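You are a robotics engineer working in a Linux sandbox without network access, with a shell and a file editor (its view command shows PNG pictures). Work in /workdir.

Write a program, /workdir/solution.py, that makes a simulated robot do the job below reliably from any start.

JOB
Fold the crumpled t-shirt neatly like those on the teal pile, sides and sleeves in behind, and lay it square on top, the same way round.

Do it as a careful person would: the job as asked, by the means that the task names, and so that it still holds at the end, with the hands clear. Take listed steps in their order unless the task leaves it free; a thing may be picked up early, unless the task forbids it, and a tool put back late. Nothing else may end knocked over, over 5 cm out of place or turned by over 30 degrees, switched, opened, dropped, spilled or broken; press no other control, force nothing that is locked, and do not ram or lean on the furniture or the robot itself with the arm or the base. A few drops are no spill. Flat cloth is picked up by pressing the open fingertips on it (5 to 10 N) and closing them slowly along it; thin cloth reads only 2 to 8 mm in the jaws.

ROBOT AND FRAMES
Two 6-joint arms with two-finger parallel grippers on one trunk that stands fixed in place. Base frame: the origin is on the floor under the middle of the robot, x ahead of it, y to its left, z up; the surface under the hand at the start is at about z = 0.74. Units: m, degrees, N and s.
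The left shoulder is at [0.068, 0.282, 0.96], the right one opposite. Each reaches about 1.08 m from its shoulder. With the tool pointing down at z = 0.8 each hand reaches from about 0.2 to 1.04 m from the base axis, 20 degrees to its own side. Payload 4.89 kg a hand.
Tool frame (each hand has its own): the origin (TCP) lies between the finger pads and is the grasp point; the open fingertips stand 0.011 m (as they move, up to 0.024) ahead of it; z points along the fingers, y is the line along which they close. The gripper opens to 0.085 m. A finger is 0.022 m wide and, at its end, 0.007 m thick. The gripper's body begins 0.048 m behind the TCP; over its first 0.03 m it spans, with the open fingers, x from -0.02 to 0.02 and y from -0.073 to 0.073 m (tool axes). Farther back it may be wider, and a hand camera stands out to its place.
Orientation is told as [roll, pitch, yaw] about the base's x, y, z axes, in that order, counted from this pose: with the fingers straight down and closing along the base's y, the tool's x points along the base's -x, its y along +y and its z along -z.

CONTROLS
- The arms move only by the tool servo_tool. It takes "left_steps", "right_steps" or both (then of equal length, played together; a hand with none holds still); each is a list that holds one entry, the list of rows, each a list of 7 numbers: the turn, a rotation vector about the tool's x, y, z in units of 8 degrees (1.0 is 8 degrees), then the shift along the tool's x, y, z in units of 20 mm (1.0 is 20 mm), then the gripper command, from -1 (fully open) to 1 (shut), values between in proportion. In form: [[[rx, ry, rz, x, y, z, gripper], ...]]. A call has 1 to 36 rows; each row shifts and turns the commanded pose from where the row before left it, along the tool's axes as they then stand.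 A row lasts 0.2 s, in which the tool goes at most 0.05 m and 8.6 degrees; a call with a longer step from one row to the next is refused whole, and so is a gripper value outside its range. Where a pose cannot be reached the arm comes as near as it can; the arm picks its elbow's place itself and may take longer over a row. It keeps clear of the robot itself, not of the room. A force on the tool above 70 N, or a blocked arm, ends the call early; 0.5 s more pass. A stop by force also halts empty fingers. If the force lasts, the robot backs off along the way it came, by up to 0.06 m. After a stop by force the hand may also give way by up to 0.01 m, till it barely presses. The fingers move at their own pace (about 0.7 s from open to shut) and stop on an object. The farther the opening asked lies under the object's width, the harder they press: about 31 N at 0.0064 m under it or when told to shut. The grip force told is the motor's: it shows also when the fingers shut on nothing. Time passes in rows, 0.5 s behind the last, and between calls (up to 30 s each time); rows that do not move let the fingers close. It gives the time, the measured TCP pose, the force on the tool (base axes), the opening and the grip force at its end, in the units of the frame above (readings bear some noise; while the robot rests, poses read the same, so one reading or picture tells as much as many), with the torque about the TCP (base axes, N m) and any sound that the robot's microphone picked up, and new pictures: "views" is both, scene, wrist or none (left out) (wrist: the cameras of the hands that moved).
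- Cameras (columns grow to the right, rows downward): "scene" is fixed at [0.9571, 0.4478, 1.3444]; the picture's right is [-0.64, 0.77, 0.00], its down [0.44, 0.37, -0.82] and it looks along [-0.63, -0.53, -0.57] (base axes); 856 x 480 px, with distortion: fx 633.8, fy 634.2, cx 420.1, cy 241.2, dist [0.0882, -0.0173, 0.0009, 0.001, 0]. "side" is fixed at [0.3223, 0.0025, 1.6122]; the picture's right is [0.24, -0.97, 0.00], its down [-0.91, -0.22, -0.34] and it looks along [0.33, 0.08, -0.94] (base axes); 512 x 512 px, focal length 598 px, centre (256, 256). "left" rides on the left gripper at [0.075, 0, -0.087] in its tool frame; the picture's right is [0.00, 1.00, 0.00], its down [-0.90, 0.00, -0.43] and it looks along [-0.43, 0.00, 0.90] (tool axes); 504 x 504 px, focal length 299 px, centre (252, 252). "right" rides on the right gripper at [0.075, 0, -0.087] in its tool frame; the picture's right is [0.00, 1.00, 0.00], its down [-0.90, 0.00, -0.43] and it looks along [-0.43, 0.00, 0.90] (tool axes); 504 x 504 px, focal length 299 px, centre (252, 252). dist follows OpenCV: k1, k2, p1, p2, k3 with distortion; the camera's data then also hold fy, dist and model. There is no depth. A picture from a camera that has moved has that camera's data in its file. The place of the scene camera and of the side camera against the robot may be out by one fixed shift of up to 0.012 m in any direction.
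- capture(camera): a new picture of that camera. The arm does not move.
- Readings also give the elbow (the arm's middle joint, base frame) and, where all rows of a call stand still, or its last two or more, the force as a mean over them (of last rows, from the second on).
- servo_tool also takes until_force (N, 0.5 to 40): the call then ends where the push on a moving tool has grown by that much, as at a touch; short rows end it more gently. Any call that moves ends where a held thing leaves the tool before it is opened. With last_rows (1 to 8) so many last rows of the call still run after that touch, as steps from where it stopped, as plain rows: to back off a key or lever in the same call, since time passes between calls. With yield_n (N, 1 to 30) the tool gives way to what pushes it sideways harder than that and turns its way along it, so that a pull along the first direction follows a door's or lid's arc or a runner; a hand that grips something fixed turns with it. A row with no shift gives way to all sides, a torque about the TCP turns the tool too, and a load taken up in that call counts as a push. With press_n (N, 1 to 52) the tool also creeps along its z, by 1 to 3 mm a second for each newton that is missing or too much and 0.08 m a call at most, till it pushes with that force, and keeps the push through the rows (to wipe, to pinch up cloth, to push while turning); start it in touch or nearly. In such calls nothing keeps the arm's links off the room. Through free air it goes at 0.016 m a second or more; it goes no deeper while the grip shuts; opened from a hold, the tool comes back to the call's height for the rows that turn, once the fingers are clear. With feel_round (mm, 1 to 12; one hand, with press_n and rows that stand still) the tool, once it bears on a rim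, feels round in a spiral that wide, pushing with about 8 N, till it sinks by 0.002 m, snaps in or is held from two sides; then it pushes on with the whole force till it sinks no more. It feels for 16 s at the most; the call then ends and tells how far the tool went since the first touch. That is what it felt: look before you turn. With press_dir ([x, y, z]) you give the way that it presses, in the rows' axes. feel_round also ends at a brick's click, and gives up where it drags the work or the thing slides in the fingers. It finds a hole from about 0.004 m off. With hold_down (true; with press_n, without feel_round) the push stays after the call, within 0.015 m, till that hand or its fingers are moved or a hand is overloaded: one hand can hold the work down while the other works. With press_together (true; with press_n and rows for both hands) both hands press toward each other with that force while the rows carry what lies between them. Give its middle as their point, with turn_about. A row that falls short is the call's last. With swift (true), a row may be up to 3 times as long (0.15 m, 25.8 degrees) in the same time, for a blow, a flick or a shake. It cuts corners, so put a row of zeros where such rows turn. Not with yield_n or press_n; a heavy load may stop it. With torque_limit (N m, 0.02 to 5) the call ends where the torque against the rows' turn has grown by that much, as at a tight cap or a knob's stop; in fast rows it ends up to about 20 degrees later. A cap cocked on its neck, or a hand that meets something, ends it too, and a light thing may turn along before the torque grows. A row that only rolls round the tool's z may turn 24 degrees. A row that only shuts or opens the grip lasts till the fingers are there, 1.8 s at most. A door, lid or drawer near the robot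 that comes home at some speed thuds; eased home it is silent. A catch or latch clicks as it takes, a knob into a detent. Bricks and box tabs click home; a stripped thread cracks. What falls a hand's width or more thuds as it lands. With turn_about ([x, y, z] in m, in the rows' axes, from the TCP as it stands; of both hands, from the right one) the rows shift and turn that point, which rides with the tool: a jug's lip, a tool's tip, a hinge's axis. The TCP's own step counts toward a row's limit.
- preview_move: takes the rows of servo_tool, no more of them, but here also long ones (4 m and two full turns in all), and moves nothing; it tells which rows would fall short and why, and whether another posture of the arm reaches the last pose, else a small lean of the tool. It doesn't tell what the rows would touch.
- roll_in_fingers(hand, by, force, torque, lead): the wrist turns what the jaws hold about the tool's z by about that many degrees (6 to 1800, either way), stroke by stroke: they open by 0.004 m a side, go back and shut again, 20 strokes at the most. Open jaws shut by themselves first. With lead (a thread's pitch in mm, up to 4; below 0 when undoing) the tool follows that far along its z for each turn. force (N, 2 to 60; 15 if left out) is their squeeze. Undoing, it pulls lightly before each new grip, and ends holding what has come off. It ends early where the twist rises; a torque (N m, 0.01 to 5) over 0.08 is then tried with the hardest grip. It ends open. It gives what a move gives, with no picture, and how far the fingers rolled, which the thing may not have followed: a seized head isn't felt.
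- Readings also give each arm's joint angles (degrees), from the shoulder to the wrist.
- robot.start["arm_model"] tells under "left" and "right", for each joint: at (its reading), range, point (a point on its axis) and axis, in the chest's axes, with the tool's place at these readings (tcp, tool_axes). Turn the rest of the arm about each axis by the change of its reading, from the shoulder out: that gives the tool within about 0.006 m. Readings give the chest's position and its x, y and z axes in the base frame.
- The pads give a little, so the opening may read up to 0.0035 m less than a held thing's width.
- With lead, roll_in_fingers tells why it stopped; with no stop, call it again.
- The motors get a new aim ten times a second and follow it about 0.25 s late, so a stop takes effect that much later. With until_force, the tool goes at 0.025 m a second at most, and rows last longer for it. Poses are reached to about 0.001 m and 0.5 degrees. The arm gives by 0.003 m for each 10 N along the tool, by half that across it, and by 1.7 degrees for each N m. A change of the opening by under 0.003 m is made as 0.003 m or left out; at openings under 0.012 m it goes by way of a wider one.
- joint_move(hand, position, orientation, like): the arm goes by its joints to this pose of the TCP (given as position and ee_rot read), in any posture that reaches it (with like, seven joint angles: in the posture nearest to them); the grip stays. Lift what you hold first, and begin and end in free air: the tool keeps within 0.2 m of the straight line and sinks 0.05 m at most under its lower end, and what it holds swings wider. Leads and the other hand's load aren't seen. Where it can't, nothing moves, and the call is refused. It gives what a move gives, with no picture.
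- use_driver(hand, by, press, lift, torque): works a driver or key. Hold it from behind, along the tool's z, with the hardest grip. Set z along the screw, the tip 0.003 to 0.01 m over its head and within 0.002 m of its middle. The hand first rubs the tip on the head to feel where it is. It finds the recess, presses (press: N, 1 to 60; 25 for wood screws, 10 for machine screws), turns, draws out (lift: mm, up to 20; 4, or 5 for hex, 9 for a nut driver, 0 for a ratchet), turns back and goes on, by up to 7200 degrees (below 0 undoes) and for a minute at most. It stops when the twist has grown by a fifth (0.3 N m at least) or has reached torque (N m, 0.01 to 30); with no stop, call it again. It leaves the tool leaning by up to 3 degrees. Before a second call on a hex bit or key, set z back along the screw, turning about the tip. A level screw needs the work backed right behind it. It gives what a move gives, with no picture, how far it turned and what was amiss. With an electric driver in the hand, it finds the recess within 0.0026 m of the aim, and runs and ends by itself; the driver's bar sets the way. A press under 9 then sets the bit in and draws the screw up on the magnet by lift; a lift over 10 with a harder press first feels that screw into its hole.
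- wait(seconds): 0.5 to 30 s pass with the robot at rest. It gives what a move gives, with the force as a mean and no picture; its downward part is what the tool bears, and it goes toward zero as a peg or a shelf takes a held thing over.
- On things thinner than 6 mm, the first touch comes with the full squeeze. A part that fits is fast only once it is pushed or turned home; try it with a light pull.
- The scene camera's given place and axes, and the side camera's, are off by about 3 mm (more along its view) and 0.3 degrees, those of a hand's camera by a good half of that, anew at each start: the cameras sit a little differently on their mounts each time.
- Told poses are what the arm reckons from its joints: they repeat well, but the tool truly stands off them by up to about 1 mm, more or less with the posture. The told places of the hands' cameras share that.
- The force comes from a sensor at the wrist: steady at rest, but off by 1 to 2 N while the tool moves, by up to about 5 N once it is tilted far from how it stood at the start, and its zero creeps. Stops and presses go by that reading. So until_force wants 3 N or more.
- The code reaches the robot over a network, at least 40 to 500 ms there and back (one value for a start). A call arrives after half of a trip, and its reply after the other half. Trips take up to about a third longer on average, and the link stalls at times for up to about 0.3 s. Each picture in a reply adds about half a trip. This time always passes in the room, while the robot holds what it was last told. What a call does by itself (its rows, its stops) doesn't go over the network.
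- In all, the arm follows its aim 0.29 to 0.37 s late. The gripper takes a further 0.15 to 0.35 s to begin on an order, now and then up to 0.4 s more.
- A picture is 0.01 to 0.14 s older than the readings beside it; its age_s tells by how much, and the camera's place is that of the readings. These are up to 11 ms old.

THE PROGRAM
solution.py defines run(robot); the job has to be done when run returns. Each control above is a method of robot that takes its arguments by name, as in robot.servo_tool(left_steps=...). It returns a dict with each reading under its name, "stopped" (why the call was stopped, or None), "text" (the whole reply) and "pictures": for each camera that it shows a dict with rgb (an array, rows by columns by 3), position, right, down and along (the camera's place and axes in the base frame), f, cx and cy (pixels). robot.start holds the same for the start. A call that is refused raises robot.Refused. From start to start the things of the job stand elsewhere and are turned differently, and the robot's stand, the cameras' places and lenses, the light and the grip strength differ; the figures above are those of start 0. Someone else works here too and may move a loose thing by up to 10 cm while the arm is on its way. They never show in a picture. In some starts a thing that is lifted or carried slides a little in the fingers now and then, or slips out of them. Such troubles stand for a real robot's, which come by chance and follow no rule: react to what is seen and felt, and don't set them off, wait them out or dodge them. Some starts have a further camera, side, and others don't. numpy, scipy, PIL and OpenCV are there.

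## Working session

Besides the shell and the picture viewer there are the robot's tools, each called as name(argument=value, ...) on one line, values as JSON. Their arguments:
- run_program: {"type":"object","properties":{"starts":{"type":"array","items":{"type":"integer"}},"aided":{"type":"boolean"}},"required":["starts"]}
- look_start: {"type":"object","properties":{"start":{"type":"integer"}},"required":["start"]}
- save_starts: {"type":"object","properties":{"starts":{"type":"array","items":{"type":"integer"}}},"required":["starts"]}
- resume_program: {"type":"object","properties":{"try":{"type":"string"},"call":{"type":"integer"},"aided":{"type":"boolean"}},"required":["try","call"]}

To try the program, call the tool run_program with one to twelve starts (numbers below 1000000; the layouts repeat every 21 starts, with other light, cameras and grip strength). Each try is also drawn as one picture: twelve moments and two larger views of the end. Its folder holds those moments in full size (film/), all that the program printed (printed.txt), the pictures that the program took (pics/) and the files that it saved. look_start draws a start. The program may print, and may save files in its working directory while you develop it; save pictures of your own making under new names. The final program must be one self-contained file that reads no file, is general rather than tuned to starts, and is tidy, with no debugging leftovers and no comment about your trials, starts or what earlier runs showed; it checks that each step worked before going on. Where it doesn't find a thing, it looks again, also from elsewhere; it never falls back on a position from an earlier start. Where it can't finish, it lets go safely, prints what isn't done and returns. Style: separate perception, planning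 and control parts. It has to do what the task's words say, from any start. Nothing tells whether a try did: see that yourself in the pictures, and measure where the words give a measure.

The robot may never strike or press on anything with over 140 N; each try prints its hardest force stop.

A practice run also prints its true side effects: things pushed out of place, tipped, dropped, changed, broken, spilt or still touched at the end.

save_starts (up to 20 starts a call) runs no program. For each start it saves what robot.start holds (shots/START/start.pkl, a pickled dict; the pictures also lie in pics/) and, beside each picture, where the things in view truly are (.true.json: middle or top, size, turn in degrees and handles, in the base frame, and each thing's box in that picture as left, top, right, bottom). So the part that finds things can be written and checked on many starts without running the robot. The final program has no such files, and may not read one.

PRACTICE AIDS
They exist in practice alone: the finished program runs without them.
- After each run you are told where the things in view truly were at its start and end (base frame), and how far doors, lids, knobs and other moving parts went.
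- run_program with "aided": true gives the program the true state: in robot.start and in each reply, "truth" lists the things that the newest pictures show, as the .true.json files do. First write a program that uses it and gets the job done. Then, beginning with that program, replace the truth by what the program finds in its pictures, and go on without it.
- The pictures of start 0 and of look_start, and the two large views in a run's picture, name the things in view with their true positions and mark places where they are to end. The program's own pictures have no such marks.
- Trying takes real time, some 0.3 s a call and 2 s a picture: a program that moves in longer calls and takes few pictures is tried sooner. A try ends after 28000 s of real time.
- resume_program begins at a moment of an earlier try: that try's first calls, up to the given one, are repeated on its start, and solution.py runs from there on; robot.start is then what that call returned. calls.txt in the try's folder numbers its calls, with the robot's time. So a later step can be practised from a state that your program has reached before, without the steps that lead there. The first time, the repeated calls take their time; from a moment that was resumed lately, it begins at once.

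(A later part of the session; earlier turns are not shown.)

View /workdir/view/a.jpg

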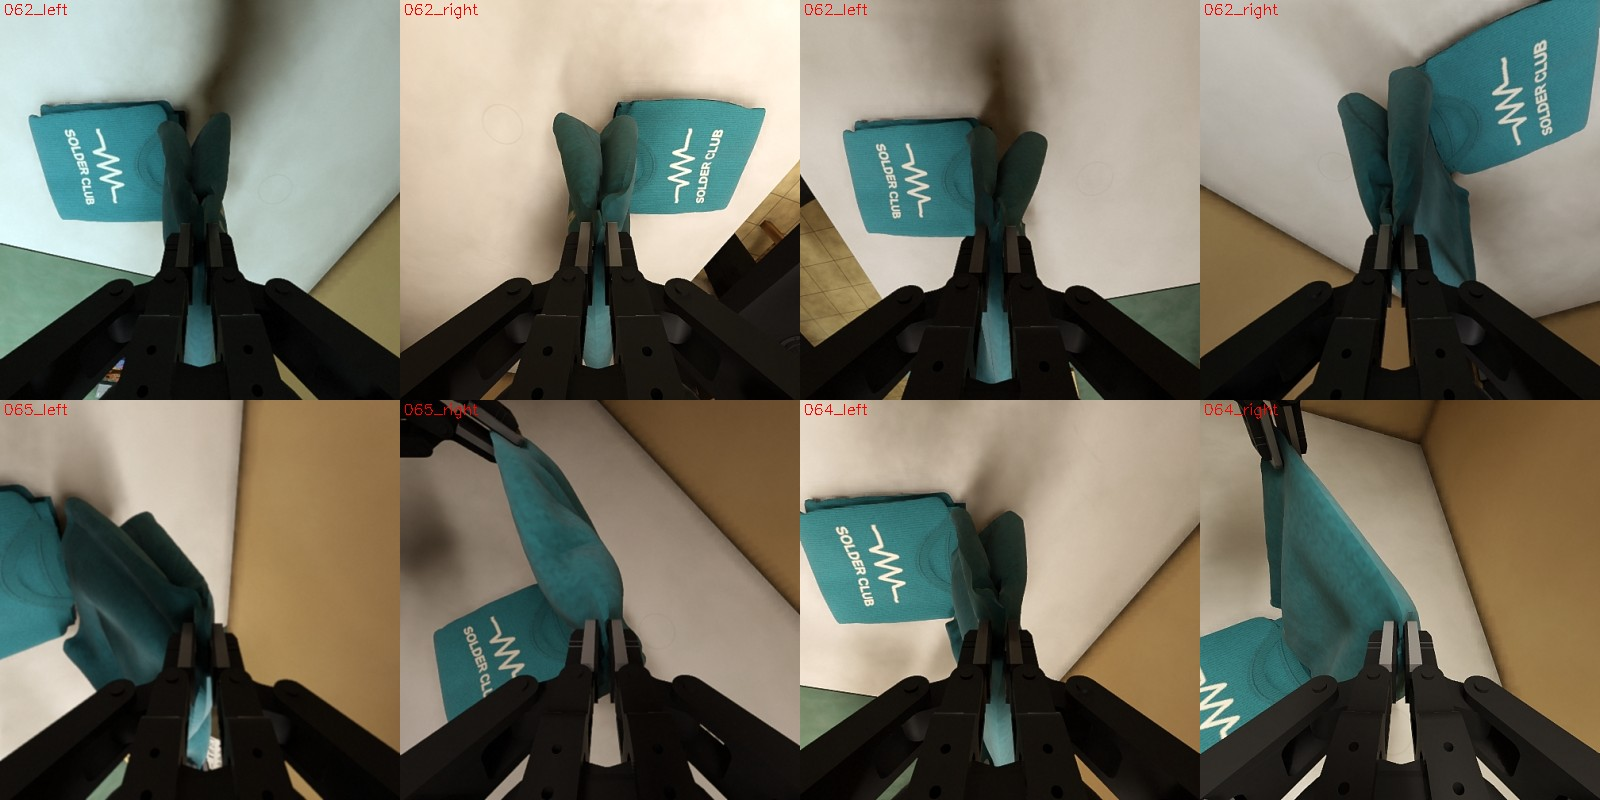

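View /workdir/view/b.jpg

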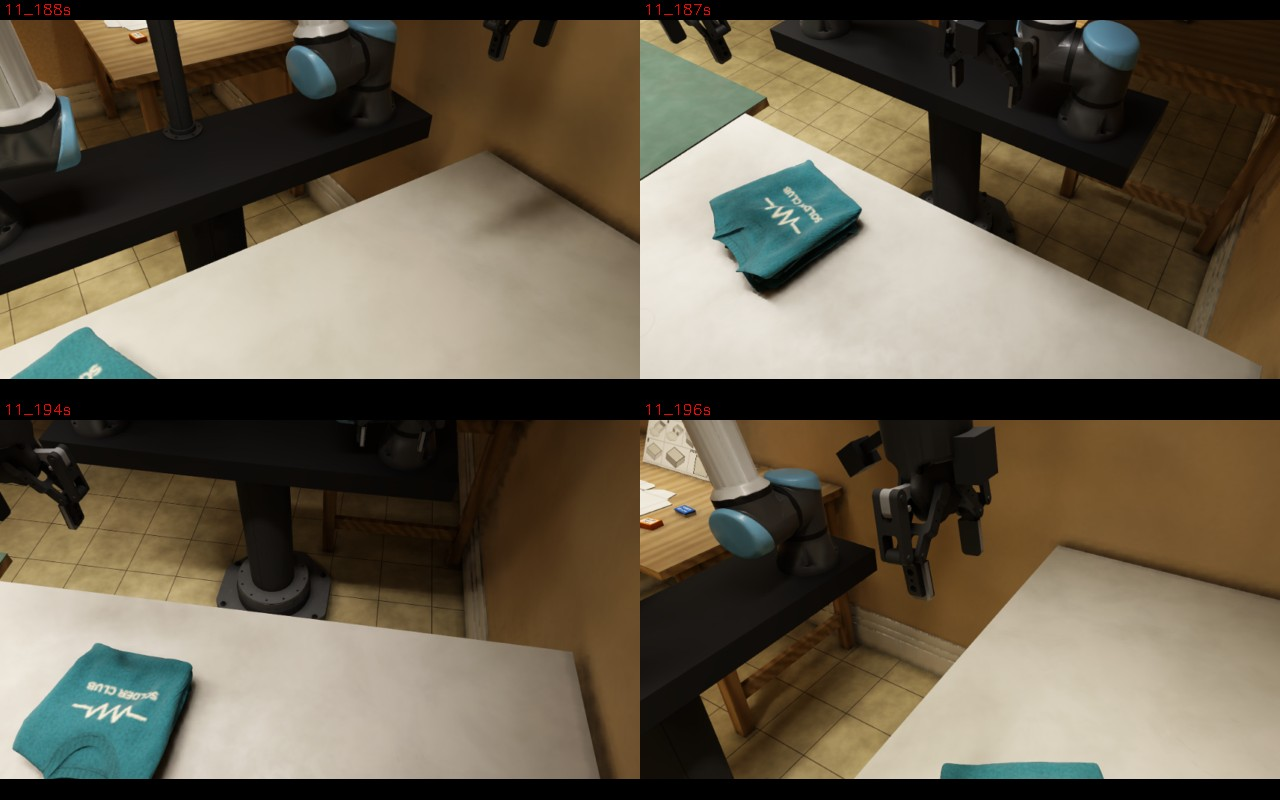

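```bash
cd /workdir; ls; wc -l src/*.py tools/*.py; cat src/a_base.py src/b_see.py
```

```text
__pycache__
build.sh
layouts.pkl
pics
runs
shots
solution.py
src
src_v1
src_v2
start0
tools
view
   139 src/a_base.py
   247 src/b_see.py
   246 src/c_plan.py
   153 src/d_ctl.py
   325 src/e_job.py
    20 src/z_dev.py
    35 tools/chain.py
    19 tools/dry.py
    15 tools/e1.py
     7 tools/e10.py
    19 tools/e11.py
     6 tools/e2.py
    16 tools/e3.py
     9 tools/e4.py
     8 tools/e5.py
    13 tools/e6.py
     7 tools/e7.py
    18 tools/e8.py
    10 tools/e9.py
    17 tools/ends.py
    75 tools/fake.py
    18 tools/geo.py
   144 tools/lib0.py
     8 tools/mont.py
    16 tools/orth.py
    24 tools/p1.py
    24 tools/r1.py
    20 tools/sheet.py
     3 tools/stackv.py
     5 tools/sub.py
    22 tools/t1.py
    27 tools/t10.py
    20 tools/t11.py
    12 tools/t12.py
    26 tools/t13.py
    17 tools/t14.py
    29 tools/t2.py
    19 tools/t3.py
    14 tools/t4.py
     4 tools/t5.py
    15 tools/t6.py
    11 tools/t7.py
     8 tools/t8.py
    33 tools/t9.py
  1923 total
"""Unfold a crumpled t-shirt, fold it like those on the pile and lay it on top.

The shirt is shaken out by hanging it from its corners and laid face up. Its sides are tucked in
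behind; it is then lifted across its middle and laid on the pile, so that the hem half goes under.
Before every step the hand cameras look at the shirt, and its state decides which step comes next.
Units are metres and degrees; headings are counted from the base's x towards its y.
"""
from contextlib import suppress

import cv2
import numpy as np
from scipy.spatial.transform import Rotation

HANDS = ("left", "right")
SIDE = {"left": 1, "right": -1}
OTHER = {"left": "right", "right": "left"}
FINGERTIP = 0.025           # ahead of the TCP, with the jaws nearly shut

TABLE_Z = 0.74
PILE_Z = 0.781              # top of the pile
STACK_Z = 0.803             # top of a further shirt on it
PILE_HALF = (0.122, 0.108)  # half length and half width of a folded shirt
PILE_PRINT = (-0.007, 0.004)  # the middle of the zigzag, from the middle of a folded shirt

BODY_HALF = 0.174           # half width of the shirt's body
SLEEVE_HALF = 0.255         # half span of its sleeves
HEM_TO_PRINT = 0.355
PRINT_TO_COLLAR = 0.112
LENGTH = HEM_TO_PRINT + PRINT_TO_COLLAR
SIDE_FOLD = 0.101           # the side folds, from the shirt's middle line
SIDE_FOLD_AT_HEM = 0.095    # a little less, so that the half that goes under stays hidden
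CROSS_FOLD = 0.128          # the cross fold, below the zigzag
SHOULDER = 0.05             # where a side fold is held, above the zigzag

ZIGZAG = [(0, 0.066), (0, 0.036), (-0.018, 0.03), (0.018, 0.0185), (-0.018, 0.007),
          (0.018, -0.004), (-0.018, -0.015), (0.018, -0.026), (0, -0.033), (0, -0.066)]
LETTERING = [(-0.036, 0.067), (-0.036, -0.067), (-0.049, -0.067), (-0.049, 0.067)]


class StepFailed(Exception):
    """A step did not go as planned; the shirt has to be looked at again."""


# ------------------------------------------------------------------------------------------------
# Geometry
# ------------------------------------------------------------------------------------------------

def unit(heading):
    angle = np.radians(heading)
    return np.stack([np.cos(angle), np.sin(angle)], -1)


def heading_of(vector):
    return np.degrees(np.arctan2(vector[..., 1], vector[..., 0]))


def wrapped(angle, period=360):
    return (angle + period / 2) % period - period / 2


def distance(a, b):
    return np.linalg.norm(np.subtract(a, b), axis=-1)


def box(ahead, left, spacing):
    """A grid of (ahead, left) points that fills a rectangle."""
    steps = [np.linspace(low, high, int(abs(high - low) / spacing) + 2) for low, high in (ahead, left)]
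    return np.stack(np.meshgrid(*steps), -1).reshape(-1, 2)


class Frame:
    """A place and a heading on the table. For a shirt, ahead is from the hem to the collar."""

    def __init__(self, origin, heading):
        self.origin = np.asarray(origin, float)
        self.heading = heading
        self.ahead = unit(heading)
        self.left = unit(heading + 90)

    def at(self, ahead, left=0.0):
        return self.origin + ahead * self.ahead + left * self.left

    def moved(self, ahead, left=0.0):
        return Frame(self.at(ahead, left), self.heading)

    def to_table(self, points):
        return self.origin + np.asarray(points) @ np.stack([self.ahead, self.left])

    def to_local(self, points):
        return (points - self.origin) @ np.stack([self.ahead, self.left]).T


def across(right, left):
    """The frame midway between a right and a left point."""
    return Frame((right + left) / 2, heading_of(left - right) - 90)


def pose(point, z, yaw=0.0, lean=(0.0, 0.0)):
    """A tool pose: x, y, z of the fingertips, yaw, and the fingers' lean (a level vector, in degrees).

    The fingers close across the yaw; the camera is on the side that the yaw points away from.
    """
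    point, lean = np.asarray(point, float), np.asarray(lean, float)
    parts = point[..., 0], point[..., 1], z, yaw, lean[..., 0], lean[..., 1]
    return np.stack(np.broadcast_arrays(*parts), -1)


def shifted(start, level=(0.0, 0.0), up=0.0):
    return start + pose(level, up)


DOWNWARD = np.diag([-1.0, 1.0, -1.0])


def tool_axes(poses):
    flat = np.reshape(poses, (-1, 6))
    lean = Rotation.from_rotvec(flat[:, [5, 4, 3]] * [1, -1, 0], degrees=True)
    yaw = Rotation.from_rotvec(flat[:, [5, 4, 3]] * [0, 0, 1], degrees=True)
    return ((lean * yaw).as_matrix() @ DOWNWARD).reshape(*np.shape(poses)[:-1], 3, 3)


def pose_from_axes(tip, axes, near_yaw):
    lean = unit(heading_of(axes[:2, 2])) * np.degrees(np.arccos(np.clip(-axes[2, 2], -1, 1)))
    upright = DOWNWARD @ tool_axes(pose((0, 0), 0, 0, lean)).T @ axes
    yaw = heading_of(-upright[:2, 0])
    return pose(tip[:2], tip[2], near_yaw + wrapped(yaw - near_yaw), lean)


def pose_from_reading(position, roll_pitch_yaw, near_yaw):
    axes = Rotation.from_euler("xyz", roll_pitch_yaw, degrees=True).as_matrix() @ DOWNWARD
    return pose_from_axes(position + FINGERTIP * axes[:, 2], axes, near_yaw)


def carried(grip, start, goal, z, lean=0.0):
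    """A pose taken along from one frame to another, at a new height and leant ahead."""
    turn = goal.heading - start.heading
    axes = tool_axes(pose((0, 0), 0, turn, lean * goal.ahead)) @ DOWNWARD @ tool_axes(grip)
    return pose_from_axes((*goal.to_table(start.to_local(grip[:2])), z), axes, grip[3] + turn)

# ------------------------------------------------------------------------------------------------
# Perception
# ------------------------------------------------------------------------------------------------

CELL = 0.002
GRID_XS = np.arange(0.1, 1.4, CELL)
GRID_YS = np.arange(-0.8, 1.1, CELL)
GRID = np.stack(np.meshgrid(GRID_XS, GRID_YS, indexing="ij"), -1).astype(np.float32)
FINGERTIP_ROW = 283         # a hand camera sees its own fingers below this row
PRINT_SCORE = 0.75          # least correlation that counts as the whole print


def disc(radius):
    size = 2 * round(radius / CELL) + 1
    return cv2.getStructuringElement(cv2.MORPH_ELLIPSE, (size, size))


def morphed(mask, operation, radius):
    return cv2.morphologyEx(mask.astype(np.uint8), operation, disc(radius)) > 0


def blobs(mask):
    """The connected parts of a mask, as an image of labels and the area of each label."""
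    _, labels, stats, _ = cv2.connectedComponentsWithStats(mask.astype(np.uint8), connectivity=4)
    areas = stats[:, cv2.CC_STAT_AREA] * CELL ** 2
    areas[0] = 0
    return labels, areas


def sample(mask, points):
    index = np.rint((points - GRID[0, 0]) / CELL).astype(int)
    index = np.clip(index, 0, np.subtract(mask.shape, 1))
    return mask[index[..., 0], index[..., 1]]


class TopView:
    """A hand camera's picture as a map of one level plane, with the cloth and its print marked."""

    def __init__(self, picture, height, jaws_open=True):
        self.eye = np.asarray(picture["position"])
        self.height = height
        rays = np.dstack([GRID, np.full(GRID.shape[:2], height)]) - self.eye
        depth = np.maximum(rays @ picture["along"], 1e-3)
        column = picture["cx"] + picture["f"] * (rays @ picture["right"]) / depth
        row = picture["cy"] + picture["f"] * (rays @ picture["down"]) / depth
        rows, columns = picture["rgb"].shape[:2]
        between_fingers = jaws_open & (abs(column - columns / 2) < 80) & (row < 430)
        self.seen = ((column > 1) & (column < columns - 2) & (row > 1)
                     & ((row < FINGERTIP_ROW) | between_fingers))

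        smooth = cv2.GaussianBlur(picture["rgb"].astype(np.float32), (0, 0), 0.8)
        mapped = cv2.remap(smooth, column.astype(np.float32), row.astype(np.float32), cv2.INTER_LINEAR)
        red, green, blue = np.moveaxis(mapped + 1, -1, 0)
        redness = 2 * red / (green + blue)
        self.blueness = blue / green
        self.lit = self.seen & (green > 25)
        teal = (redness + 0.8 * np.maximum(0, self.blueness - 1) < 0.68) & (self.blueness > 0.5) & (green > 8)
        teal = morphed(self.seen & teal, cv2.MORPH_OPEN, CELL)
        labels, areas = blobs(self.seen & ~teal)
        self.cloth = self.seen & (areas[labels] < 0.007)
        inner = morphed(self.cloth, cv2.MORPH_ERODE, 0.006)
        self.ink = (np.clip((redness - 0.58) / 0.35, 0, 1) * inner).astype(np.float32)

    def pile_shadow(self, pile, margin=0.012, top=PILE_Z):
        """The cells that the pile covers or hides."""
        corners = pile.to_table(box(*[(-half - margin, half + margin) for half in PILE_HALF], 1.0))
        scales = [(self.eye[2] - self.height) / (self.eye[2] - z) for z in (TABLE_Z, top)]
        points = np.vstack([self.eye[:2] + scale * (corners - self.eye[:2]) for scale in scales])
        hull = cv2.convexHull(np.rint((points - GRID[0, 0]) / CELL)[:, ::-1].astype(np.int32))
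        return cv2.fillConvexPoly(np.zeros(GRID.shape[:2], np.uint8), hull, 1) > 0

    def differs_from(self, other, point, radius):
        """Whether the cloth round a point lies otherwise than in another view."""
        region = self.lit & other.lit & (distance(GRID, point) < radius)
        change = morphed((self.cloth != other.cloth) & region, cv2.MORPH_OPEN, 0.007)
        return change.sum() * CELL ** 2 > 0.0004


def print_template(heading, half=42):
    frame = Frame((0, 0), heading)
    image = np.zeros((2 * half + 1, 2 * half + 1), np.uint8)
    zigzag, lettering = (np.rint(16 * (frame.to_table(shape)[:, ::-1] / CELL + half)).astype(np.int32)
                         for shape in (ZIGZAG, LETTERING))
    cv2.polylines(image, [zigzag], False, 255, 2, cv2.LINE_AA, 4)
    cv2.fillConvexPoly(image, lettering, 200, cv2.LINE_AA, 4)
    return cv2.GaussianBlur(image.astype(np.float32), (0, 0), 1.2)


def find_print(view, region):
    """The frame of the print (at the middle of the zigzag) within a region of a view, or None."""
    ink = view.ink * region
    cells = np.argwhere(ink > 0.5)
    if len(cells) * CELL ** 2 < 0.0006:
        return None
    low, high = cells.min(0), cells.max(0) + 1
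    border = 60
    patch = np.pad(ink[low[0]:high[0], low[1]:high[1]], border)
    patch = cv2.GaussianBlur(patch, (0, 0), 1.2) + np.indices(patch.shape).sum(0) % 2 * np.float32(0.05)

    def match(heading):
        template = print_template(heading)
        scores = cv2.matchTemplate(patch.astype(np.float32), template, cv2.TM_CCOEFF_NORMED)
        _, score, _, (column, row) = cv2.minMaxLoc(scores)
        cell = low - border + (row, column) + len(template) // 2
        return score, heading, *(GRID[0, 0] + cell * CELL)

    coarse = max(map(match, np.arange(-180.0, 180, 5)))[1]
    score, heading, x, y = max(map(match, coarse + np.arange(-4, 4.1, 0.5)))
    return Frame((x, y), heading) if score > PRINT_SCORE else None


def find_pile(picture, near=None, jaws_open=True):
    """The frame of the pile's top, or None. It is a print with a folded shirt's outline round it."""
    view = TopView(picture, PILE_Z - 0.002, jaws_open)
    region = view.seen if near is None else distance(GRID, near.origin) < 0.2
    length, width = PILE_HALF
    inside = box((0.03 - length, length - 0.035), (0.025 - width, width - 0.025), 0.01)
    beyond = box((-length - 0.045, -length - 0.03), (-width, width), 0.01)
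    for _ in range(2):
        mark = find_print(view, region)
        if mark is None:
            break
        pile = mark.moved(-PILE_PRINT[0], -PILE_PRINT[1])
        filled = sample(view.cloth | ~view.seen, pile.to_table(inside)).mean()
        if filled > 0.97 and sample(view.cloth, pile.to_table(beyond)).mean() < 0.6:
            return pile
        region = region & (distance(GRID, mark.origin) > 0.09)
    return None


def lies_square(picture, pile):
    """Whether a shirt laid on the pile has its print where theirs is, and nothing that sticks out."""
    view = TopView(picture, STACK_Z)
    region = distance(GRID, pile.origin) < 0.3
    mark = find_print(view, region)
    outside = morphed(view.cloth & region & ~view.pile_shadow(pile, 0.025, STACK_Z), cv2.MORPH_OPEN, CELL)
    return (mark is not None and not outside.any() and abs(wrapped(mark.heading - pile.heading)) < 8
            and abs(pile.to_local(mark.origin) - PILE_PRINT).max() < 0.022)


def find_table(picture, inside):
    """The near, far and left bounds of the table, traced from a point on it."""
    view = TopView(picture, TABLE_Z)
    bare = view.seen & ~morphed(view.cloth, cv2.MORPH_DILATE, 0.012)
    tint = np.median(view.blueness[bare & (distance(GRID, inside) < 0.2)])
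    off_table = bare & (view.blueness < 0.86 * tint)

    def bound(axis, way, half_band):
        band = abs(GRID[..., 1 - axis] - inside[1 - axis]) < half_band
        seen, off = ((mask & band).sum(1 - axis) for mask in (view.seen, off_table))
        coordinates = (GRID_XS, GRID_YS)[axis]
        ends = coordinates[(way * (coordinates - inside[axis]) > 0) & (off >= 0.6 * seen)]
        return way * np.min(way * ends, initial=np.max(way * coordinates))

    return bound(0, -1, 0.25), bound(0, 1, 0.25), bound(1, 1, 0.1)


class Shirt:
    """The loose shirt as one picture shows it."""

    def __init__(self, picture, pile):
        self.view = TopView(picture, TABLE_Z + 0.005)
        loose = morphed(self.view.cloth & ~self.view.pile_shadow(pile), cv2.MORPH_OPEN, 0.004)
        labels, areas = blobs(loose)
        self.area = areas.max()
        self.found = self.area > 0.002
        if not self.found:
            return
        self.mask = labels == areas.argmax()
        self.points = GRID[self.mask].astype(float)
        self.middle = self.points.mean(0)
        self.whole = not (morphed(self.mask, cv2.MORPH_DILATE, 0.006) & ~self.view.seen).any()
        self.mark = find_print(self.view, self.mask)
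        self.outline = Outline(self) if self.mark else None

    def cover(self, frame, ahead, left):
        """The share of a rectangle that the shirt covers."""
        return sample(self.mask, frame.to_table(box(ahead, left, 0.004))).mean()

    def tip(self, scores):
        """The corner with the highest score, heading into the cloth."""
        corner = self.points[np.argmax(scores)]
        inward = self.points[distance(self.points, corner) < 0.045].mean(0) - corner
        return Frame(corner, heading_of(inward))

    def near_corners(self, heading):
        """The right and the left corner of the end that lies away from a heading."""
        return [self.points[np.argmax(self.points @ unit(heading + side * 140))] for side in (-1, 1)]

    def hem(self, heading, width=2 * BODY_HALF, tolerance=0.035):
        """The frame of a straight, square-cornered end of about this width, or None."""
        right, left = self.near_corners(heading)
        right, left = self.near_corners(across(right, left).heading)
        frame, half = across(right, left), distance(right, left) / 2
        if abs(2 * half - width) > tolerance:
            return None
        filled = self.cover(frame, (0.012, 0.05), (0.025 - half, half - 0.025))
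        beyond = self.cover(frame, (-0.04, -0.018), (-half, half))
        beside = max(self.cover(frame, (0, 0.05), (side * (half + 0.025), side * (half + 0.04)))
                     for side in (-1, 1))
        return frame if filled > 0.9 and beyond < 0.1 and beside < 0.2 else None


class Outline:
    """The outline of a shirt that lies face up, measured from its print."""

    def __init__(self, shirt):
        self.mark = shirt.mark
        self.local = shirt.mark.to_local(shirt.points)
        self.collar = self.local[abs(self.local[:, 1]) < 0.08, 0].max()
        ends = [self.hem_at(left) for left in (-0.07, 0.0, 0.07)]
        self.length = -np.median(ends)
        self.aheads = np.arange(min(max(ends) + 0.015, 0.0), SHOULDER, 0.01)
        bands = [self.local[abs(self.local[:, 0] - ahead) < 0.005, 1] for ahead in self.aheads]
        self.widths = {hand: np.array([np.max(SIDE[hand] * band, initial=0.0) for band in bands])
                       for hand in HANDS}
        narrowest = min(widths.min() for widths in self.widths.values())
        self.spread_out = (abs(self.collar - PRINT_TO_COLLAR) < 0.02 and self.length > 0.15
                           and np.ptp(ends) < 0.035 and narrowest > 0.06)
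        self.full_length = abs(self.length - HEM_TO_PRINT) < 0.025

    def hem_at(self, left):
        """How far ahead of the print the cloth begins, on a line at this distance to the left."""
        return np.min(self.local[abs(self.local[:, 1] - left) < 0.012, 0], initial=0.0)

    def edge(self, side):
        """The straight line that fits a side's edge: its distance from the middle line, by how far ahead."""
        return np.poly1d(np.polyfit(self.aheads, self.widths[side], 1))

    def is_open(self, side):
        """Whether a side reaches out far enough to be tucked in."""
        return self.widths[side].min() > SIDE_FOLD + 0.015

    def is_tucked(self, side):
        """Whether a side ends in a straight fold at the right place, with nothing sticking out."""
        edge = self.edge(side)
        outermost = np.max(SIDE[side] * self.local[:, 1] - edge(self.local[:, 0]))
        return (abs(edge(0) - SIDE_FOLD - 0.002) < 0.017 and abs(edge(-self.length) - SIDE_FOLD_AT_HEM) < 0.03
                and outermost < 0.014)

    def cross_fold(self):
        """The frame on the middle line of a tucked shirt where it is to be folded across."""
        middle = (self.edge("left") - self.edge("right")) / 2
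        heading = self.mark.heading + np.degrees(np.arctan(middle.deriv()(0)))
        return Frame(self.mark.at(-CROSS_FOLD, middle(-CROSS_FOLD)), heading)
```

```bash
cd /workdir; cat src/c_plan.py src/d_ctl.py
```

```text
# ------------------------------------------------------------------------------------------------
# Planning
# ------------------------------------------------------------------------------------------------

ARM_BASE = (0.06, 0.42, 0.96)   # of the left arm; the right one is its mirror image
UPPER_ARM, FOREARM = 0.425, 0.392
UPPER_ARM_ASIDE = 0.138
WRIST_ASIDE = 0.127
WRIST_LINK = 0.1
WRIST_BEHIND_TIP = 0.267
CAMERA = (0.075, 0.0, -0.112)   # from the fingertips, in the tool's axes
CAMERA_TILT = 25.5
CAMERA_CORNER = (0.1, 0.0, -0.09)
SPARE = 0.012                   # kept in hand at every limit of an arm

HANDY = (0.64, 0.08)            # where both hands work most easily
AIR_LEANS = np.array([(outward, inward) for inward in (0, 12, 24, 36) for outward in range(-42, 73, 6)])
LEAN_COSTS = ((AIR_LEANS / (60, 40)) ** 2).sum(1)
PINCH_LEANS = np.array([0, 8, -8, 16, -16, 24, -24, 30, -30, 38, -38, 45, -45])


class Posture:
    """An arm with its elbow up and its tool at some poses."""

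    def __init__(self, hand, poses):
        axes = tool_axes(poses)
        self.base = np.multiply(ARM_BASE, (1, SIDE[hand], 1))
        self.tip = poses[..., :3]
        self.camera = self.tip + axes @ CAMERA_CORNER
        self.wrist = self.tip - WRIST_BEHIND_TIP * axes[..., 2]
        self.radius = distance(self.wrist[..., :2], self.base[:2])
        swing = np.degrees(np.arcsin(np.minimum(1, WRIST_ASIDE / self.radius)))
        self.plane = heading_of(self.wrist - self.base) + SIDE[hand] * swing
        self.outward, self.inward = (np.insert(unit(self.plane - SIDE[hand] * turn), 2, 0, -1)
                                     for turn in (0, 90))
        link = -SIDE[hand] * np.cross(axes[..., 2], self.inward)
        self.knuckle = self.wrist - WRIST_LINK * link / np.linalg.norm(link, axis=-1, keepdims=True)
        self.forearm_end = self.knuckle - WRIST_ASIDE * self.inward
        self.stretch = distance(self.forearm_end, self.base)

    def balls(self):
        """The centres and radii of balls that together hold the arm."""
        cosine = (UPPER_ARM ** 2 + self.stretch ** 2 - FOREARM ** 2) / (2 * UPPER_ARM * self.stretch)
        rise = np.arcsin((self.forearm_end[..., 2] - self.base[2]) / self.stretch)
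        slope = (rise + np.arccos(np.clip(cosine, -1, 1)))[..., None]
        elbow = self.base + UPPER_ARM * (np.cos(slope) * self.outward + np.sin(slope) * (0, 0, 1))
        aside = UPPER_ARM_ASIDE * self.inward
        links = [(self.base + aside, elbow + aside, dict.fromkeys((0.3, 0.48, 0.66, 0.84), 0.055)),
                 (elbow + aside, elbow, dict.fromkeys((-0.3, 0.3, 0.9), 0.069)),
                 (elbow, self.forearm_end, dict.fromkeys((0.25, 0.45, 0.65, 0.85), 0.05)),
                 (self.forearm_end, self.knuckle, {-0.1: 0.06, 0.4: 0.06, 0.85: 0.06}),
                 (self.knuckle, self.wrist, {-0.28: 0.042, 0.5: 0.042}),
                 (self.wrist, self.tip, {-0.1: 0.043, 0.2: 0.043, 0.45: 0.055, 0.72: 0.075, 0.93: 0.045}),
                 (self.tip, self.camera, {1.0: 0.03})]
        balls = [(start + share * (end - start), radius)
                 for start, end, radii in links for share, radius in radii.items()]
        return np.stack([centre for centre, _ in balls], -2), np.array([radius for _, radius in balls])

    def clearance(self, other):
        (mine, radii), (theirs, _) = self.balls(), other.balls()
        squares = ((mine ** 2).sum(-1)[..., :, None] + (theirs ** 2).sum(-1)[..., None, :]
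                   - 2 * mine @ np.swapaxes(theirs, -1, -2))
        return (np.sqrt(np.maximum(squares, 0)) - radii - radii[:, None]).min((-1, -2))


class Room:
    """The table's bounds and the pile: where cloth may lie and where the hands can go."""

    def __init__(self, near=0.1, far=np.inf, left=np.inf, pile=None):
        self.near, self.far, self.left, self.pile = near, far, left, pile

    def slack(self, hand, poses, other=None):
        """How far poses lie within reach and clear of the robot, the room and the other hand's poses."""
        arm = Posture(hand, poses)
        margins = [UPPER_ARM + FOREARM - arm.stretch,
                   arm.radius - 0.265,
                   arm.wrist[..., 0] - 0.14,
                   (165 - abs(poses[..., 3] - arm.plane)) / 500,
                   arm.camera[..., 2] - TABLE_Z - 0.012,
                   self.far - 0.07 - np.maximum(arm.tip[..., 0], arm.camera[..., 0] - 0.04),
                   self.left - np.maximum(arm.tip[..., 1] + 0.1, arm.wrist[..., 1] + 0.19)]
        if self.pile is not None:
            margins.append(np.maximum(arm.camera[..., 2] - PILE_Z - 0.005, self.from_pile(arm.camera[..., :2]) - 0.025))
        if other is not None:
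            margins.append(arm.clearance(Posture(OTHER[hand], other)) - 0.005)
        return np.min(margins, axis=0)

    def from_pile(self, points):
        """How far points lie outside the pile's outline."""
        return np.max(abs(self.pile.to_local(points)) - PILE_HALF, -1)

    def over_pile(self, poses):
        """Poses raised where the fingers would touch the pile."""
        if self.pile is None:
            return poses
        floor = PILE_Z + 0.012 - 3 * np.maximum(0, self.from_pile(poses[..., :2]) - 0.025)
        return shifted(poses, up=np.maximum(0, floor - poses[..., 2]))

    def penalty(self, hand, options, other):
        other = None if other is None else other[..., None, :]
        return 1000 * np.maximum(0, SPARE - self.slack(hand, options, other))

    def easiest(self, hand, options, costs, other=None):
        """Of the poses along the last but one axis, the cheapest that is in reach, and its cost."""
        costs = costs + self.penalty(hand, options, other)
        best = costs.argmin(-1)[..., None, None]
        return np.take_along_axis(options, best, -2)[..., 0, :], costs.min(-1)

    @staticmethod
    def leaning(hand, poses):
        """Each pose with each of AIR_LEANS: the fingers point from the arm's base and to the other arm."""
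        outward = heading_of(poses[..., :2] - np.multiply(ARM_BASE[:2], (1, SIDE[hand])))
        ways = np.stack([unit(outward), unit(outward - SIDE[hand] * 90)], -2)
        return poses[..., None, :] + pose((0, 0), 0, 0, AIR_LEANS @ ways)

    def in_air(self, hand, poses, other=None):
        """Poses leant as little as brings them within reach, and their costs."""
        return self.easiest(hand, self.leaning(hand, poses), LEAN_COSTS, other)

    def along(self, hand, path, other=None):
        """A path leant as little and as evenly as keeps it within reach. Its first pose stays."""
        options = self.leaning(hand, path)
        costs = LEAN_COSTS + self.penalty(hand, options, other)
        costs[-1] *= 20
        change = (distance(AIR_LEANS[:, None], AIR_LEANS) / 40) ** 2
        totals = [np.where(LEAN_COSTS == 0, 0, np.inf)]
        for cost in costs[1:]:
            totals.append(cost + (totals[-1] + change).min(1))
        chosen = [totals[-1].argmin()]
        for total in totals[-2::-1]:
            chosen.append((total + change[chosen[-1]]).argmin())
        return options[np.arange(len(path)), chosen[::-1]]

    def pinching(self, hand, point, yaw, other=None, top=TABLE_Z):
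        """The pose with both fingertips on the cloth at a point, closing about across the yaw.

        The tool leans only about its closing line. If the camera would come too low, it is turned round.
        """
        leans = np.tile(np.concatenate([PINCH_LEANS, [38, 45, 38, 45]]), 3)
        turns = np.tile(np.concatenate([0 * PINCH_LEANS, [180, 180, -180, -180]]), 3)
        skews = np.repeat([0, 25, -25], len(leans) // 3)
        yaws = np.asarray(yaw, float)[..., None] + skews
        heights = top + 0.003 + 0.011 * abs(np.sin(np.radians(leans)))
        options = pose(np.asarray(point)[..., None, :], heights, yaws + turns, leans[:, None] * unit(yaws))
        return self.easiest(hand, options, (leans / 30) ** 2 + abs(turns) / 180 + abs(skews) / 12, other)

    def viewpoint(self, hand, target, height, other=None):
        """A pose from which the hand's camera has a target in the clear part of its picture."""
        xs = np.arange(min(target[0], self.far - 0.2) + 0.07, 0.3, -0.02)
        y = SIDE[hand] * np.clip(SIDE[hand] * target[1], -0.05, 0.5)
        y = min(y, self.left - 0.22)
        above = height - CAMERA[2] - TABLE_Z
        ahead = np.degrees(np.arctan2(target[0] - xs + CAMERA[0], above)) - CAMERA_TILT + 15
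        aside = 0.7 * np.degrees(np.arctan2(target[1] - y, above))
        options = pose(np.stack(np.broadcast_arrays(xs, y), -1), height, 0,
                       np.stack(np.broadcast_arrays(ahead, aside), -1))
        return self.easiest(hand, options, 0.01 * np.arange(len(xs)), other)[0]

    def crowding(self, points):
        """How far cloth at these points would stick out over the table's edges or on to the pile."""
        xs, ys = points[..., 0], points[..., 1]
        overlaps = [0.015 - self.from_pile(points), self.near - xs, xs - self.far + 0.03, ys - self.left + 0.03]
        return np.maximum(0, np.max(overlaps, axis=0).max(-1))

    def place(self, headings, footprint, moments, preferred=0.0):
        """The frame in which cloth fits on the table and the hands reach what they have to.

        footprint: (ahead, left) points of the cloth. moments: a weight and, for each hand that takes
        part, (ahead, left, z, yaw); z is None for a pinch.
        """
        xs = max(self.near, 0.36) + np.arange(0.01, 0.3, 0.01)
        ys = max(self.pile.origin[1], -0.3) + np.arange(0.1, 0.56, 0.01)
        x, y, heading = (values.ravel() for values in np.meshgrid(xs, ys, headings))
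        origins, axes = np.stack([x, y], -1), np.stack([unit(heading), unit(heading + 90)], 1)
        cloth = origins[:, None] + footprint @ axes
        costs = 1000 * self.crowding(cloth) + ((heading - preferred) / 25) ** 2
        costs += 8 * distance(cloth.mean(1), HANDY) ** 2
        for count, (weight, places) in zip(np.geomspace(1200, 30, len(moments)), moments):
            keep = np.argsort(costs)[:int(count)]
            origins, axes, heading, costs = (values[keep] for values in (origins, axes, heading, costs))
            other = None
            for hand, (ahead, left, z, yaw) in places.items():
                points = origins + (ahead, left) @ axes
                other, cost = (self.pinching(hand, points, heading + yaw, other) if z is None
                               else self.in_air(hand, pose(points, z, heading + yaw), other))
                costs += weight * cost
        best = costs.argmin()
        return Frame(origins[best], float(heading[best]))

    def run_ahead(self, frame, half_span, z, longest):
        """How far ahead in a frame both hands get, at this height and spacing."""
        aheads = np.arange(longest, 0.1, -0.01)
        costs = sum(self.in_air(hand, pose(frame.at(aheads[:, None], SIDE[hand] * half_span), z,
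                                           frame.heading))[1] for hand in HANDS)
        return aheads[np.argmin(np.maximum(costs, 3.5))]


HEM_INSET = 0.013           # a hem corner is held this far inside the hem
CORNER_HALF = BODY_HALF - 0.02
HEM_HOLD = 0.022            # where a side fold is held, above the hem
SHOULDER_HOLD = HEM_TO_PRINT + SHOULDER
LAYING_START = (0.275, 0.2)     # where the shoulder and the hem of a shirt hung by its right side come down
STACK_HALF = 0.08           # half the spacing of the hands on the cross fold
HANG_Z = TABLE_Z + LENGTH - 0.01    # the collar of a shirt held by the hem just touches the table


def shirt_footprint(right, left, sleeve_right, sleeve_left, sleeves_from=0.27):
    return np.vstack([box((0, LENGTH - 0.03), (-right, left), 0.06),
                      box((sleeves_from, 0.39), (-sleeve_right, sleeve_left), 0.06)])


def abreast(ahead, half_span, z=None):
    return {hand: (ahead, SIDE[hand] * half_span, z, 0) for hand in HANDS}


def in_line(lefts, z=None):
    shoulder, hem = np.broadcast_to(lefts, 2)
    return {"left": (SHOULDER_HOLD, shoulder, z, 0), "right": (HEM_HOLD, hem, z, 0)}


def plan_trail(room):
    """Where the shirt is drawn out by one corner; its far end lies at the frame's origin."""
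    held = (0.52, 0, 0.77, 0)
    moments = [(1, {"left": held, "right": (0.06, -0.08, None, 30)}),
               (0.5, {"left": held, "right": (0.0, 0.03, 0.85, 0)}),
               (1, {"left": (-0.03, 0, 1.33, 0)})]
    return room.place(np.arange(10, 81, 10), box((-0.02, 0.5), (-0.13, 0.11), 0.06), moments, preferred=40)


def plan_spread(room):
    """The frame of the hem for spreading the shirt out."""
    footprint = shirt_footprint(BODY_HALF + 0.01, BODY_HALF + 0.01, SLEEVE_HALF - 0.01, SLEEVE_HALF, 0.2)
    moments = [(1, abreast(0.0, CORNER_HALF)), (1, abreast(0.06, CORNER_HALF)), (1, in_line(-SIDE_FOLD)),
               (1, abreast(0.22, 0.24, 0.77)), (0.5, abreast(0.3, 0.14, HANG_Z)),
               (0.02, abreast(LENGTH + 0.02, 0.14, HANG_Z))]
    return room.place(np.arange(-20, 21, 5), footprint - (0.01, 0), moments)


def plan_folding(room):
    """The frame of the hem for the shirt with its right side tucked in."""
    footprint = shirt_footprint(SIDE_FOLD + 0.015, BODY_HALF - 0.03, SIDE_FOLD + 0.015, BODY_HALF + 0.03)
    middle = HEM_TO_PRINT - CROSS_FOLD
    moments = [(1, {hand: (middle, 0.015 + SIDE[hand] * STACK_HALF, None, -SIDE[hand] * 90) for hand in HANDS}),
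               (1, in_line(SIDE_FOLD + 0.01)), (1, in_line(-SIDE_FOLD - 0.01, 0.76)),
               (1, in_line(LAYING_START, 1.1)), (0.5, in_line(-0.07, 0.91))]
    return room.place(np.arange(0, 51, 5), footprint - (0.005, 0), moments, preferred=25)
# ------------------------------------------------------------------------------------------------
# Control
# ------------------------------------------------------------------------------------------------

JAWS_OPEN = 0.085
PINCH_GAP = 0.04
PINCH_PRESS = 6             # N
STRETCH_FORCE = 3           # N
MAX_ROWS = 36
ROW_TURN = 7.5              # degrees in a row
FAST, STEADY, SLOW = 0.048, 0.036, 0.022    # metres in a row
PARKED = {hand: pose((0.48, SIDE[hand] * 0.36), 1.1) for hand in HANDS}


class Arms:
    """Moves the two hands together along paths of poses, and pinches and releases cloth."""

    def __init__(self, robot, room):
        self.robot, self.room = robot, room
        self.reply = robot.start
        self.yaw = {hand: self.reply[f"{hand}_ee_rot"][2] for hand in HANDS}
        self.gap = {hand: 0.0 if self.reply[f"{hand}_finger_gap"] < 0.012 else JAWS_OPEN for hand in HANDS}

    def at(self, hand):
        return pose_from_reading(self.reply[f"{hand}_position"], self.reply[f"{hand}_ee_rot"], self.yaw[hand])

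    def picture(self, hand):
        return self.reply["pictures"][hand]

    def spacing(self):
        return distance(*(self.at(hand)[:3] for hand in HANDS))

    def servo(self, poses, gaps, **options):
        """One call of the servo: for each hand a pose and a jaw gap for every row."""
        steps = {}
        for hand, path in poses.items():
            path = np.vstack([self.at(hand), path])
            axes = tool_axes(path)
            back = axes[:-1].transpose(0, 2, 1)
            turns = Rotation.from_matrix(back @ axes[1:]).as_rotvec(degrees=True)
            shifts = np.einsum("nij,nj->ni", back, np.diff(path[:, :3] - FINGERTIP * axes[..., 2], axis=0))
            grips = 1 - 2 * np.broadcast_to(gaps[hand], len(turns)) / JAWS_OPEN
            steps[f"{hand}_steps"] = [np.column_stack([turns / 8, shifts / 0.02, grips]).tolist()]
        try:
            self.reply = self.robot.servo_tool(**steps, **options)
        except self.robot.Refused as refusal:
            raise StepFailed(f"a move was refused: {refusal}") from refusal
        for hand, path in poses.items():
            self.yaw[hand], self.gap[hand] = path[-1][3], np.ravel(gaps[hand])[-1]

    def rows(self, paths, speed, exact):
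        """Poses for each row through the waypoints, which the hands pass at the same moments."""
        waypoints = np.stack([np.vstack([self.at(hand), path]) for hand, path in paths.items()], 1)
        counts = (distance(waypoints[1:, :, :3], waypoints[:-1, :, :3]).max(1) / 0.04).astype(int) + 1
        legs = [np.linspace(start, goal, count + 1)[1:] for start, goal, count in zip(waypoints, waypoints[1:], counts)]
        knots = dict(zip(paths, np.swapaxes(np.concatenate([waypoints[:1], *legs]), 0, 1)))
        if not exact:
            wanted = {hand: np.vstack([path[0], self.room.over_pile(path[1:])]) for hand, path in knots.items()}
            for hand in sorted(wanted, reverse=True) * len(wanted):
                knots[hand] = self.room.along(hand, wanted[hand], knots.get(OTHER[hand], self.at(OTHER[hand])))

        knots = np.stack(list(knots.values()), 1)
        turn = distance(knots[1:, :, 3:], knots[:-1, :, 3:])
        travel = distance(knots[1:, :, :3], knots[:-1, :, :3]) + FINGERTIP * np.radians(turn)
        effort = np.cumsum([0, *np.maximum(travel / speed, turn / ROW_TURN).max(1) + 1e-6])
        stops = effort[np.cumsum([0, *counts])]
        moments = np.concatenate([np.linspace(start, goal, int(goal - start) + 2)[1:]
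                                  for start, goal in zip(stops, stops[1:])])
        rows = np.apply_along_axis(lambda values: np.interp(moments, effort, values), 0, knots)
        return dict(zip(paths, np.swapaxes(rows, 0, 1)))

    def move(self, paths, speed=FAST, gap=None, look=False, exact=False):
        """Go through waypoints. A repeated waypoint is a pause of one row.

        Unless the move is exact, the tools lean as their reach demands and rise over the pile.
        """
        rows = self.rows(paths, speed, exact)
        gaps = {hand: self.gap[hand] if gap is None else gap for hand in rows}
        if look:
            rows = {hand: np.vstack([path, path[-1]]) for hand, path in rows.items()}
        total = len(next(iter(rows.values())))
        for first in range(0, total, MAX_ROWS):
            part = {hand: path[first:first + MAX_ROWS] for hand, path in rows.items()}
            self.servo(part, gaps, **({"views": "wrist"} if look and first + MAX_ROWS >= total else {}))
            self.check_holds()
            if self.reply["stopped"]:
                raise StepFailed(self.reply["stopped"])
            for hand, path in part.items():
                if distance(self.at(hand)[:3], path[-1, :3]) > 0.02:
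                    raise StepFailed(f"the {hand} hand fell short")

    def holds(self, hand):
        return self.gap[hand] == 0 and self.reply[f"{hand}_finger_gap"] > 0.001

    def check_holds(self):
        empty = [hand for hand in HANDS if self.gap[hand] == 0 and not self.holds(hand)]
        self.gap.update(dict.fromkeys(empty, PINCH_GAP))
        if empty:
            raise StepFailed(f"the {empty[0]} hand holds no cloth")

    def press(self, gaps, hands, force):
        """Press the fingertips down on the cloth while the jaws go through these gaps."""
        here = {hand: self.at(hand) for hand in hands}
        down = -np.mean([tool_axes(here[hand])[2] for hand in hands], axis=0)
        self.servo({hand: [here[hand]] * len(gaps) for hand in hands}, dict.fromkeys(hands, gaps),
                   press_n=force, press_dir=(down / np.linalg.norm(down)).tolist())

    def pinch(self, grips, gap):
        """From above the poses, set the open fingertips on the cloth and close them along it."""
        self.move({hand: [shifted(grip, up=0.012), grip] for hand, grip in grips.items()}, gap=gap, exact=True)
        self.press(gap * np.array([1, 1, 0.75, 0.5, 0.25, 0]), list(grips), PINCH_PRESS)
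        self.check_holds()

    def unpinch(self, hands):
        """Open the jaws along the table, which smooths the pinched ridge out again, and rise."""
        self.press(PINCH_GAP * np.array([0, 0, 0.35, 0.65, 0.9, 1.1]), hands, PINCH_PRESS / 2)
        self.move({hand: shifted(self.at(hand), up=0.08) for hand in hands})

    def release(self, hands, gap=0.035, sweep=(0.0, 0.0)):
        """Open the jaws, stroke the ridge over by a level sweep, and rise."""
        paths = {}
        for hand in hands:
            here = self.at(hand)
            paths[hand] = [here] * 4 + [shifted(here, sweep, 0.006), shifted(here, sweep, 0.07)]
        self.move(paths, gap=gap)

    def stretch(self, limit):
        """Draw one hand away from the other till the cloth between them is taut; gives their spacing."""
        travel = np.arange(0.005, max(limit - self.spacing(), 0.006), 0.005)[:MAX_ROWS]
        paths = {hand: shifted(self.at(hand), travel[:, None] * unit(heading_of(self.at(hand) - self.at(other))))
                 for hand, other in OTHER.items()}
        hand = max(("right", "left"),
                   key=lambda hand: min(0.02, self.room.slack(hand, paths[hand], self.at(OTHER[hand])).min()))
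        self.servo({hand: paths[hand]}, {hand: 0.0}, until_force=STRETCH_FORCE)
        self.check_holds()
        return self.spacing()

    def let_go(self):
        """Lower what is still held, open both hands, lift them clear and park them."""
        here = {hand: self.at(hand) for hand in HANDS}
        low = {hand: pose(at[:2], min(at[2], PILE_Z + 0.03), at[3]) if self.holds(hand) else at
               for hand, at in here.items()}
        with suppress(StepFailed):
            self.move(low)
        here = {hand: self.at(hand) for hand in HANDS}
        with suppress(StepFailed):
            self.move({hand: [at] * 5 + [shifted(at, up=max(0.0, 0.9 - at[2]))] for hand, at in here.items()},
                      gap=PINCH_GAP)
        for hand in ("left", "right", "left"):
            with suppress(StepFailed):
                self.move({hand: PARKED[hand]}, gap=PINCH_GAP)
```

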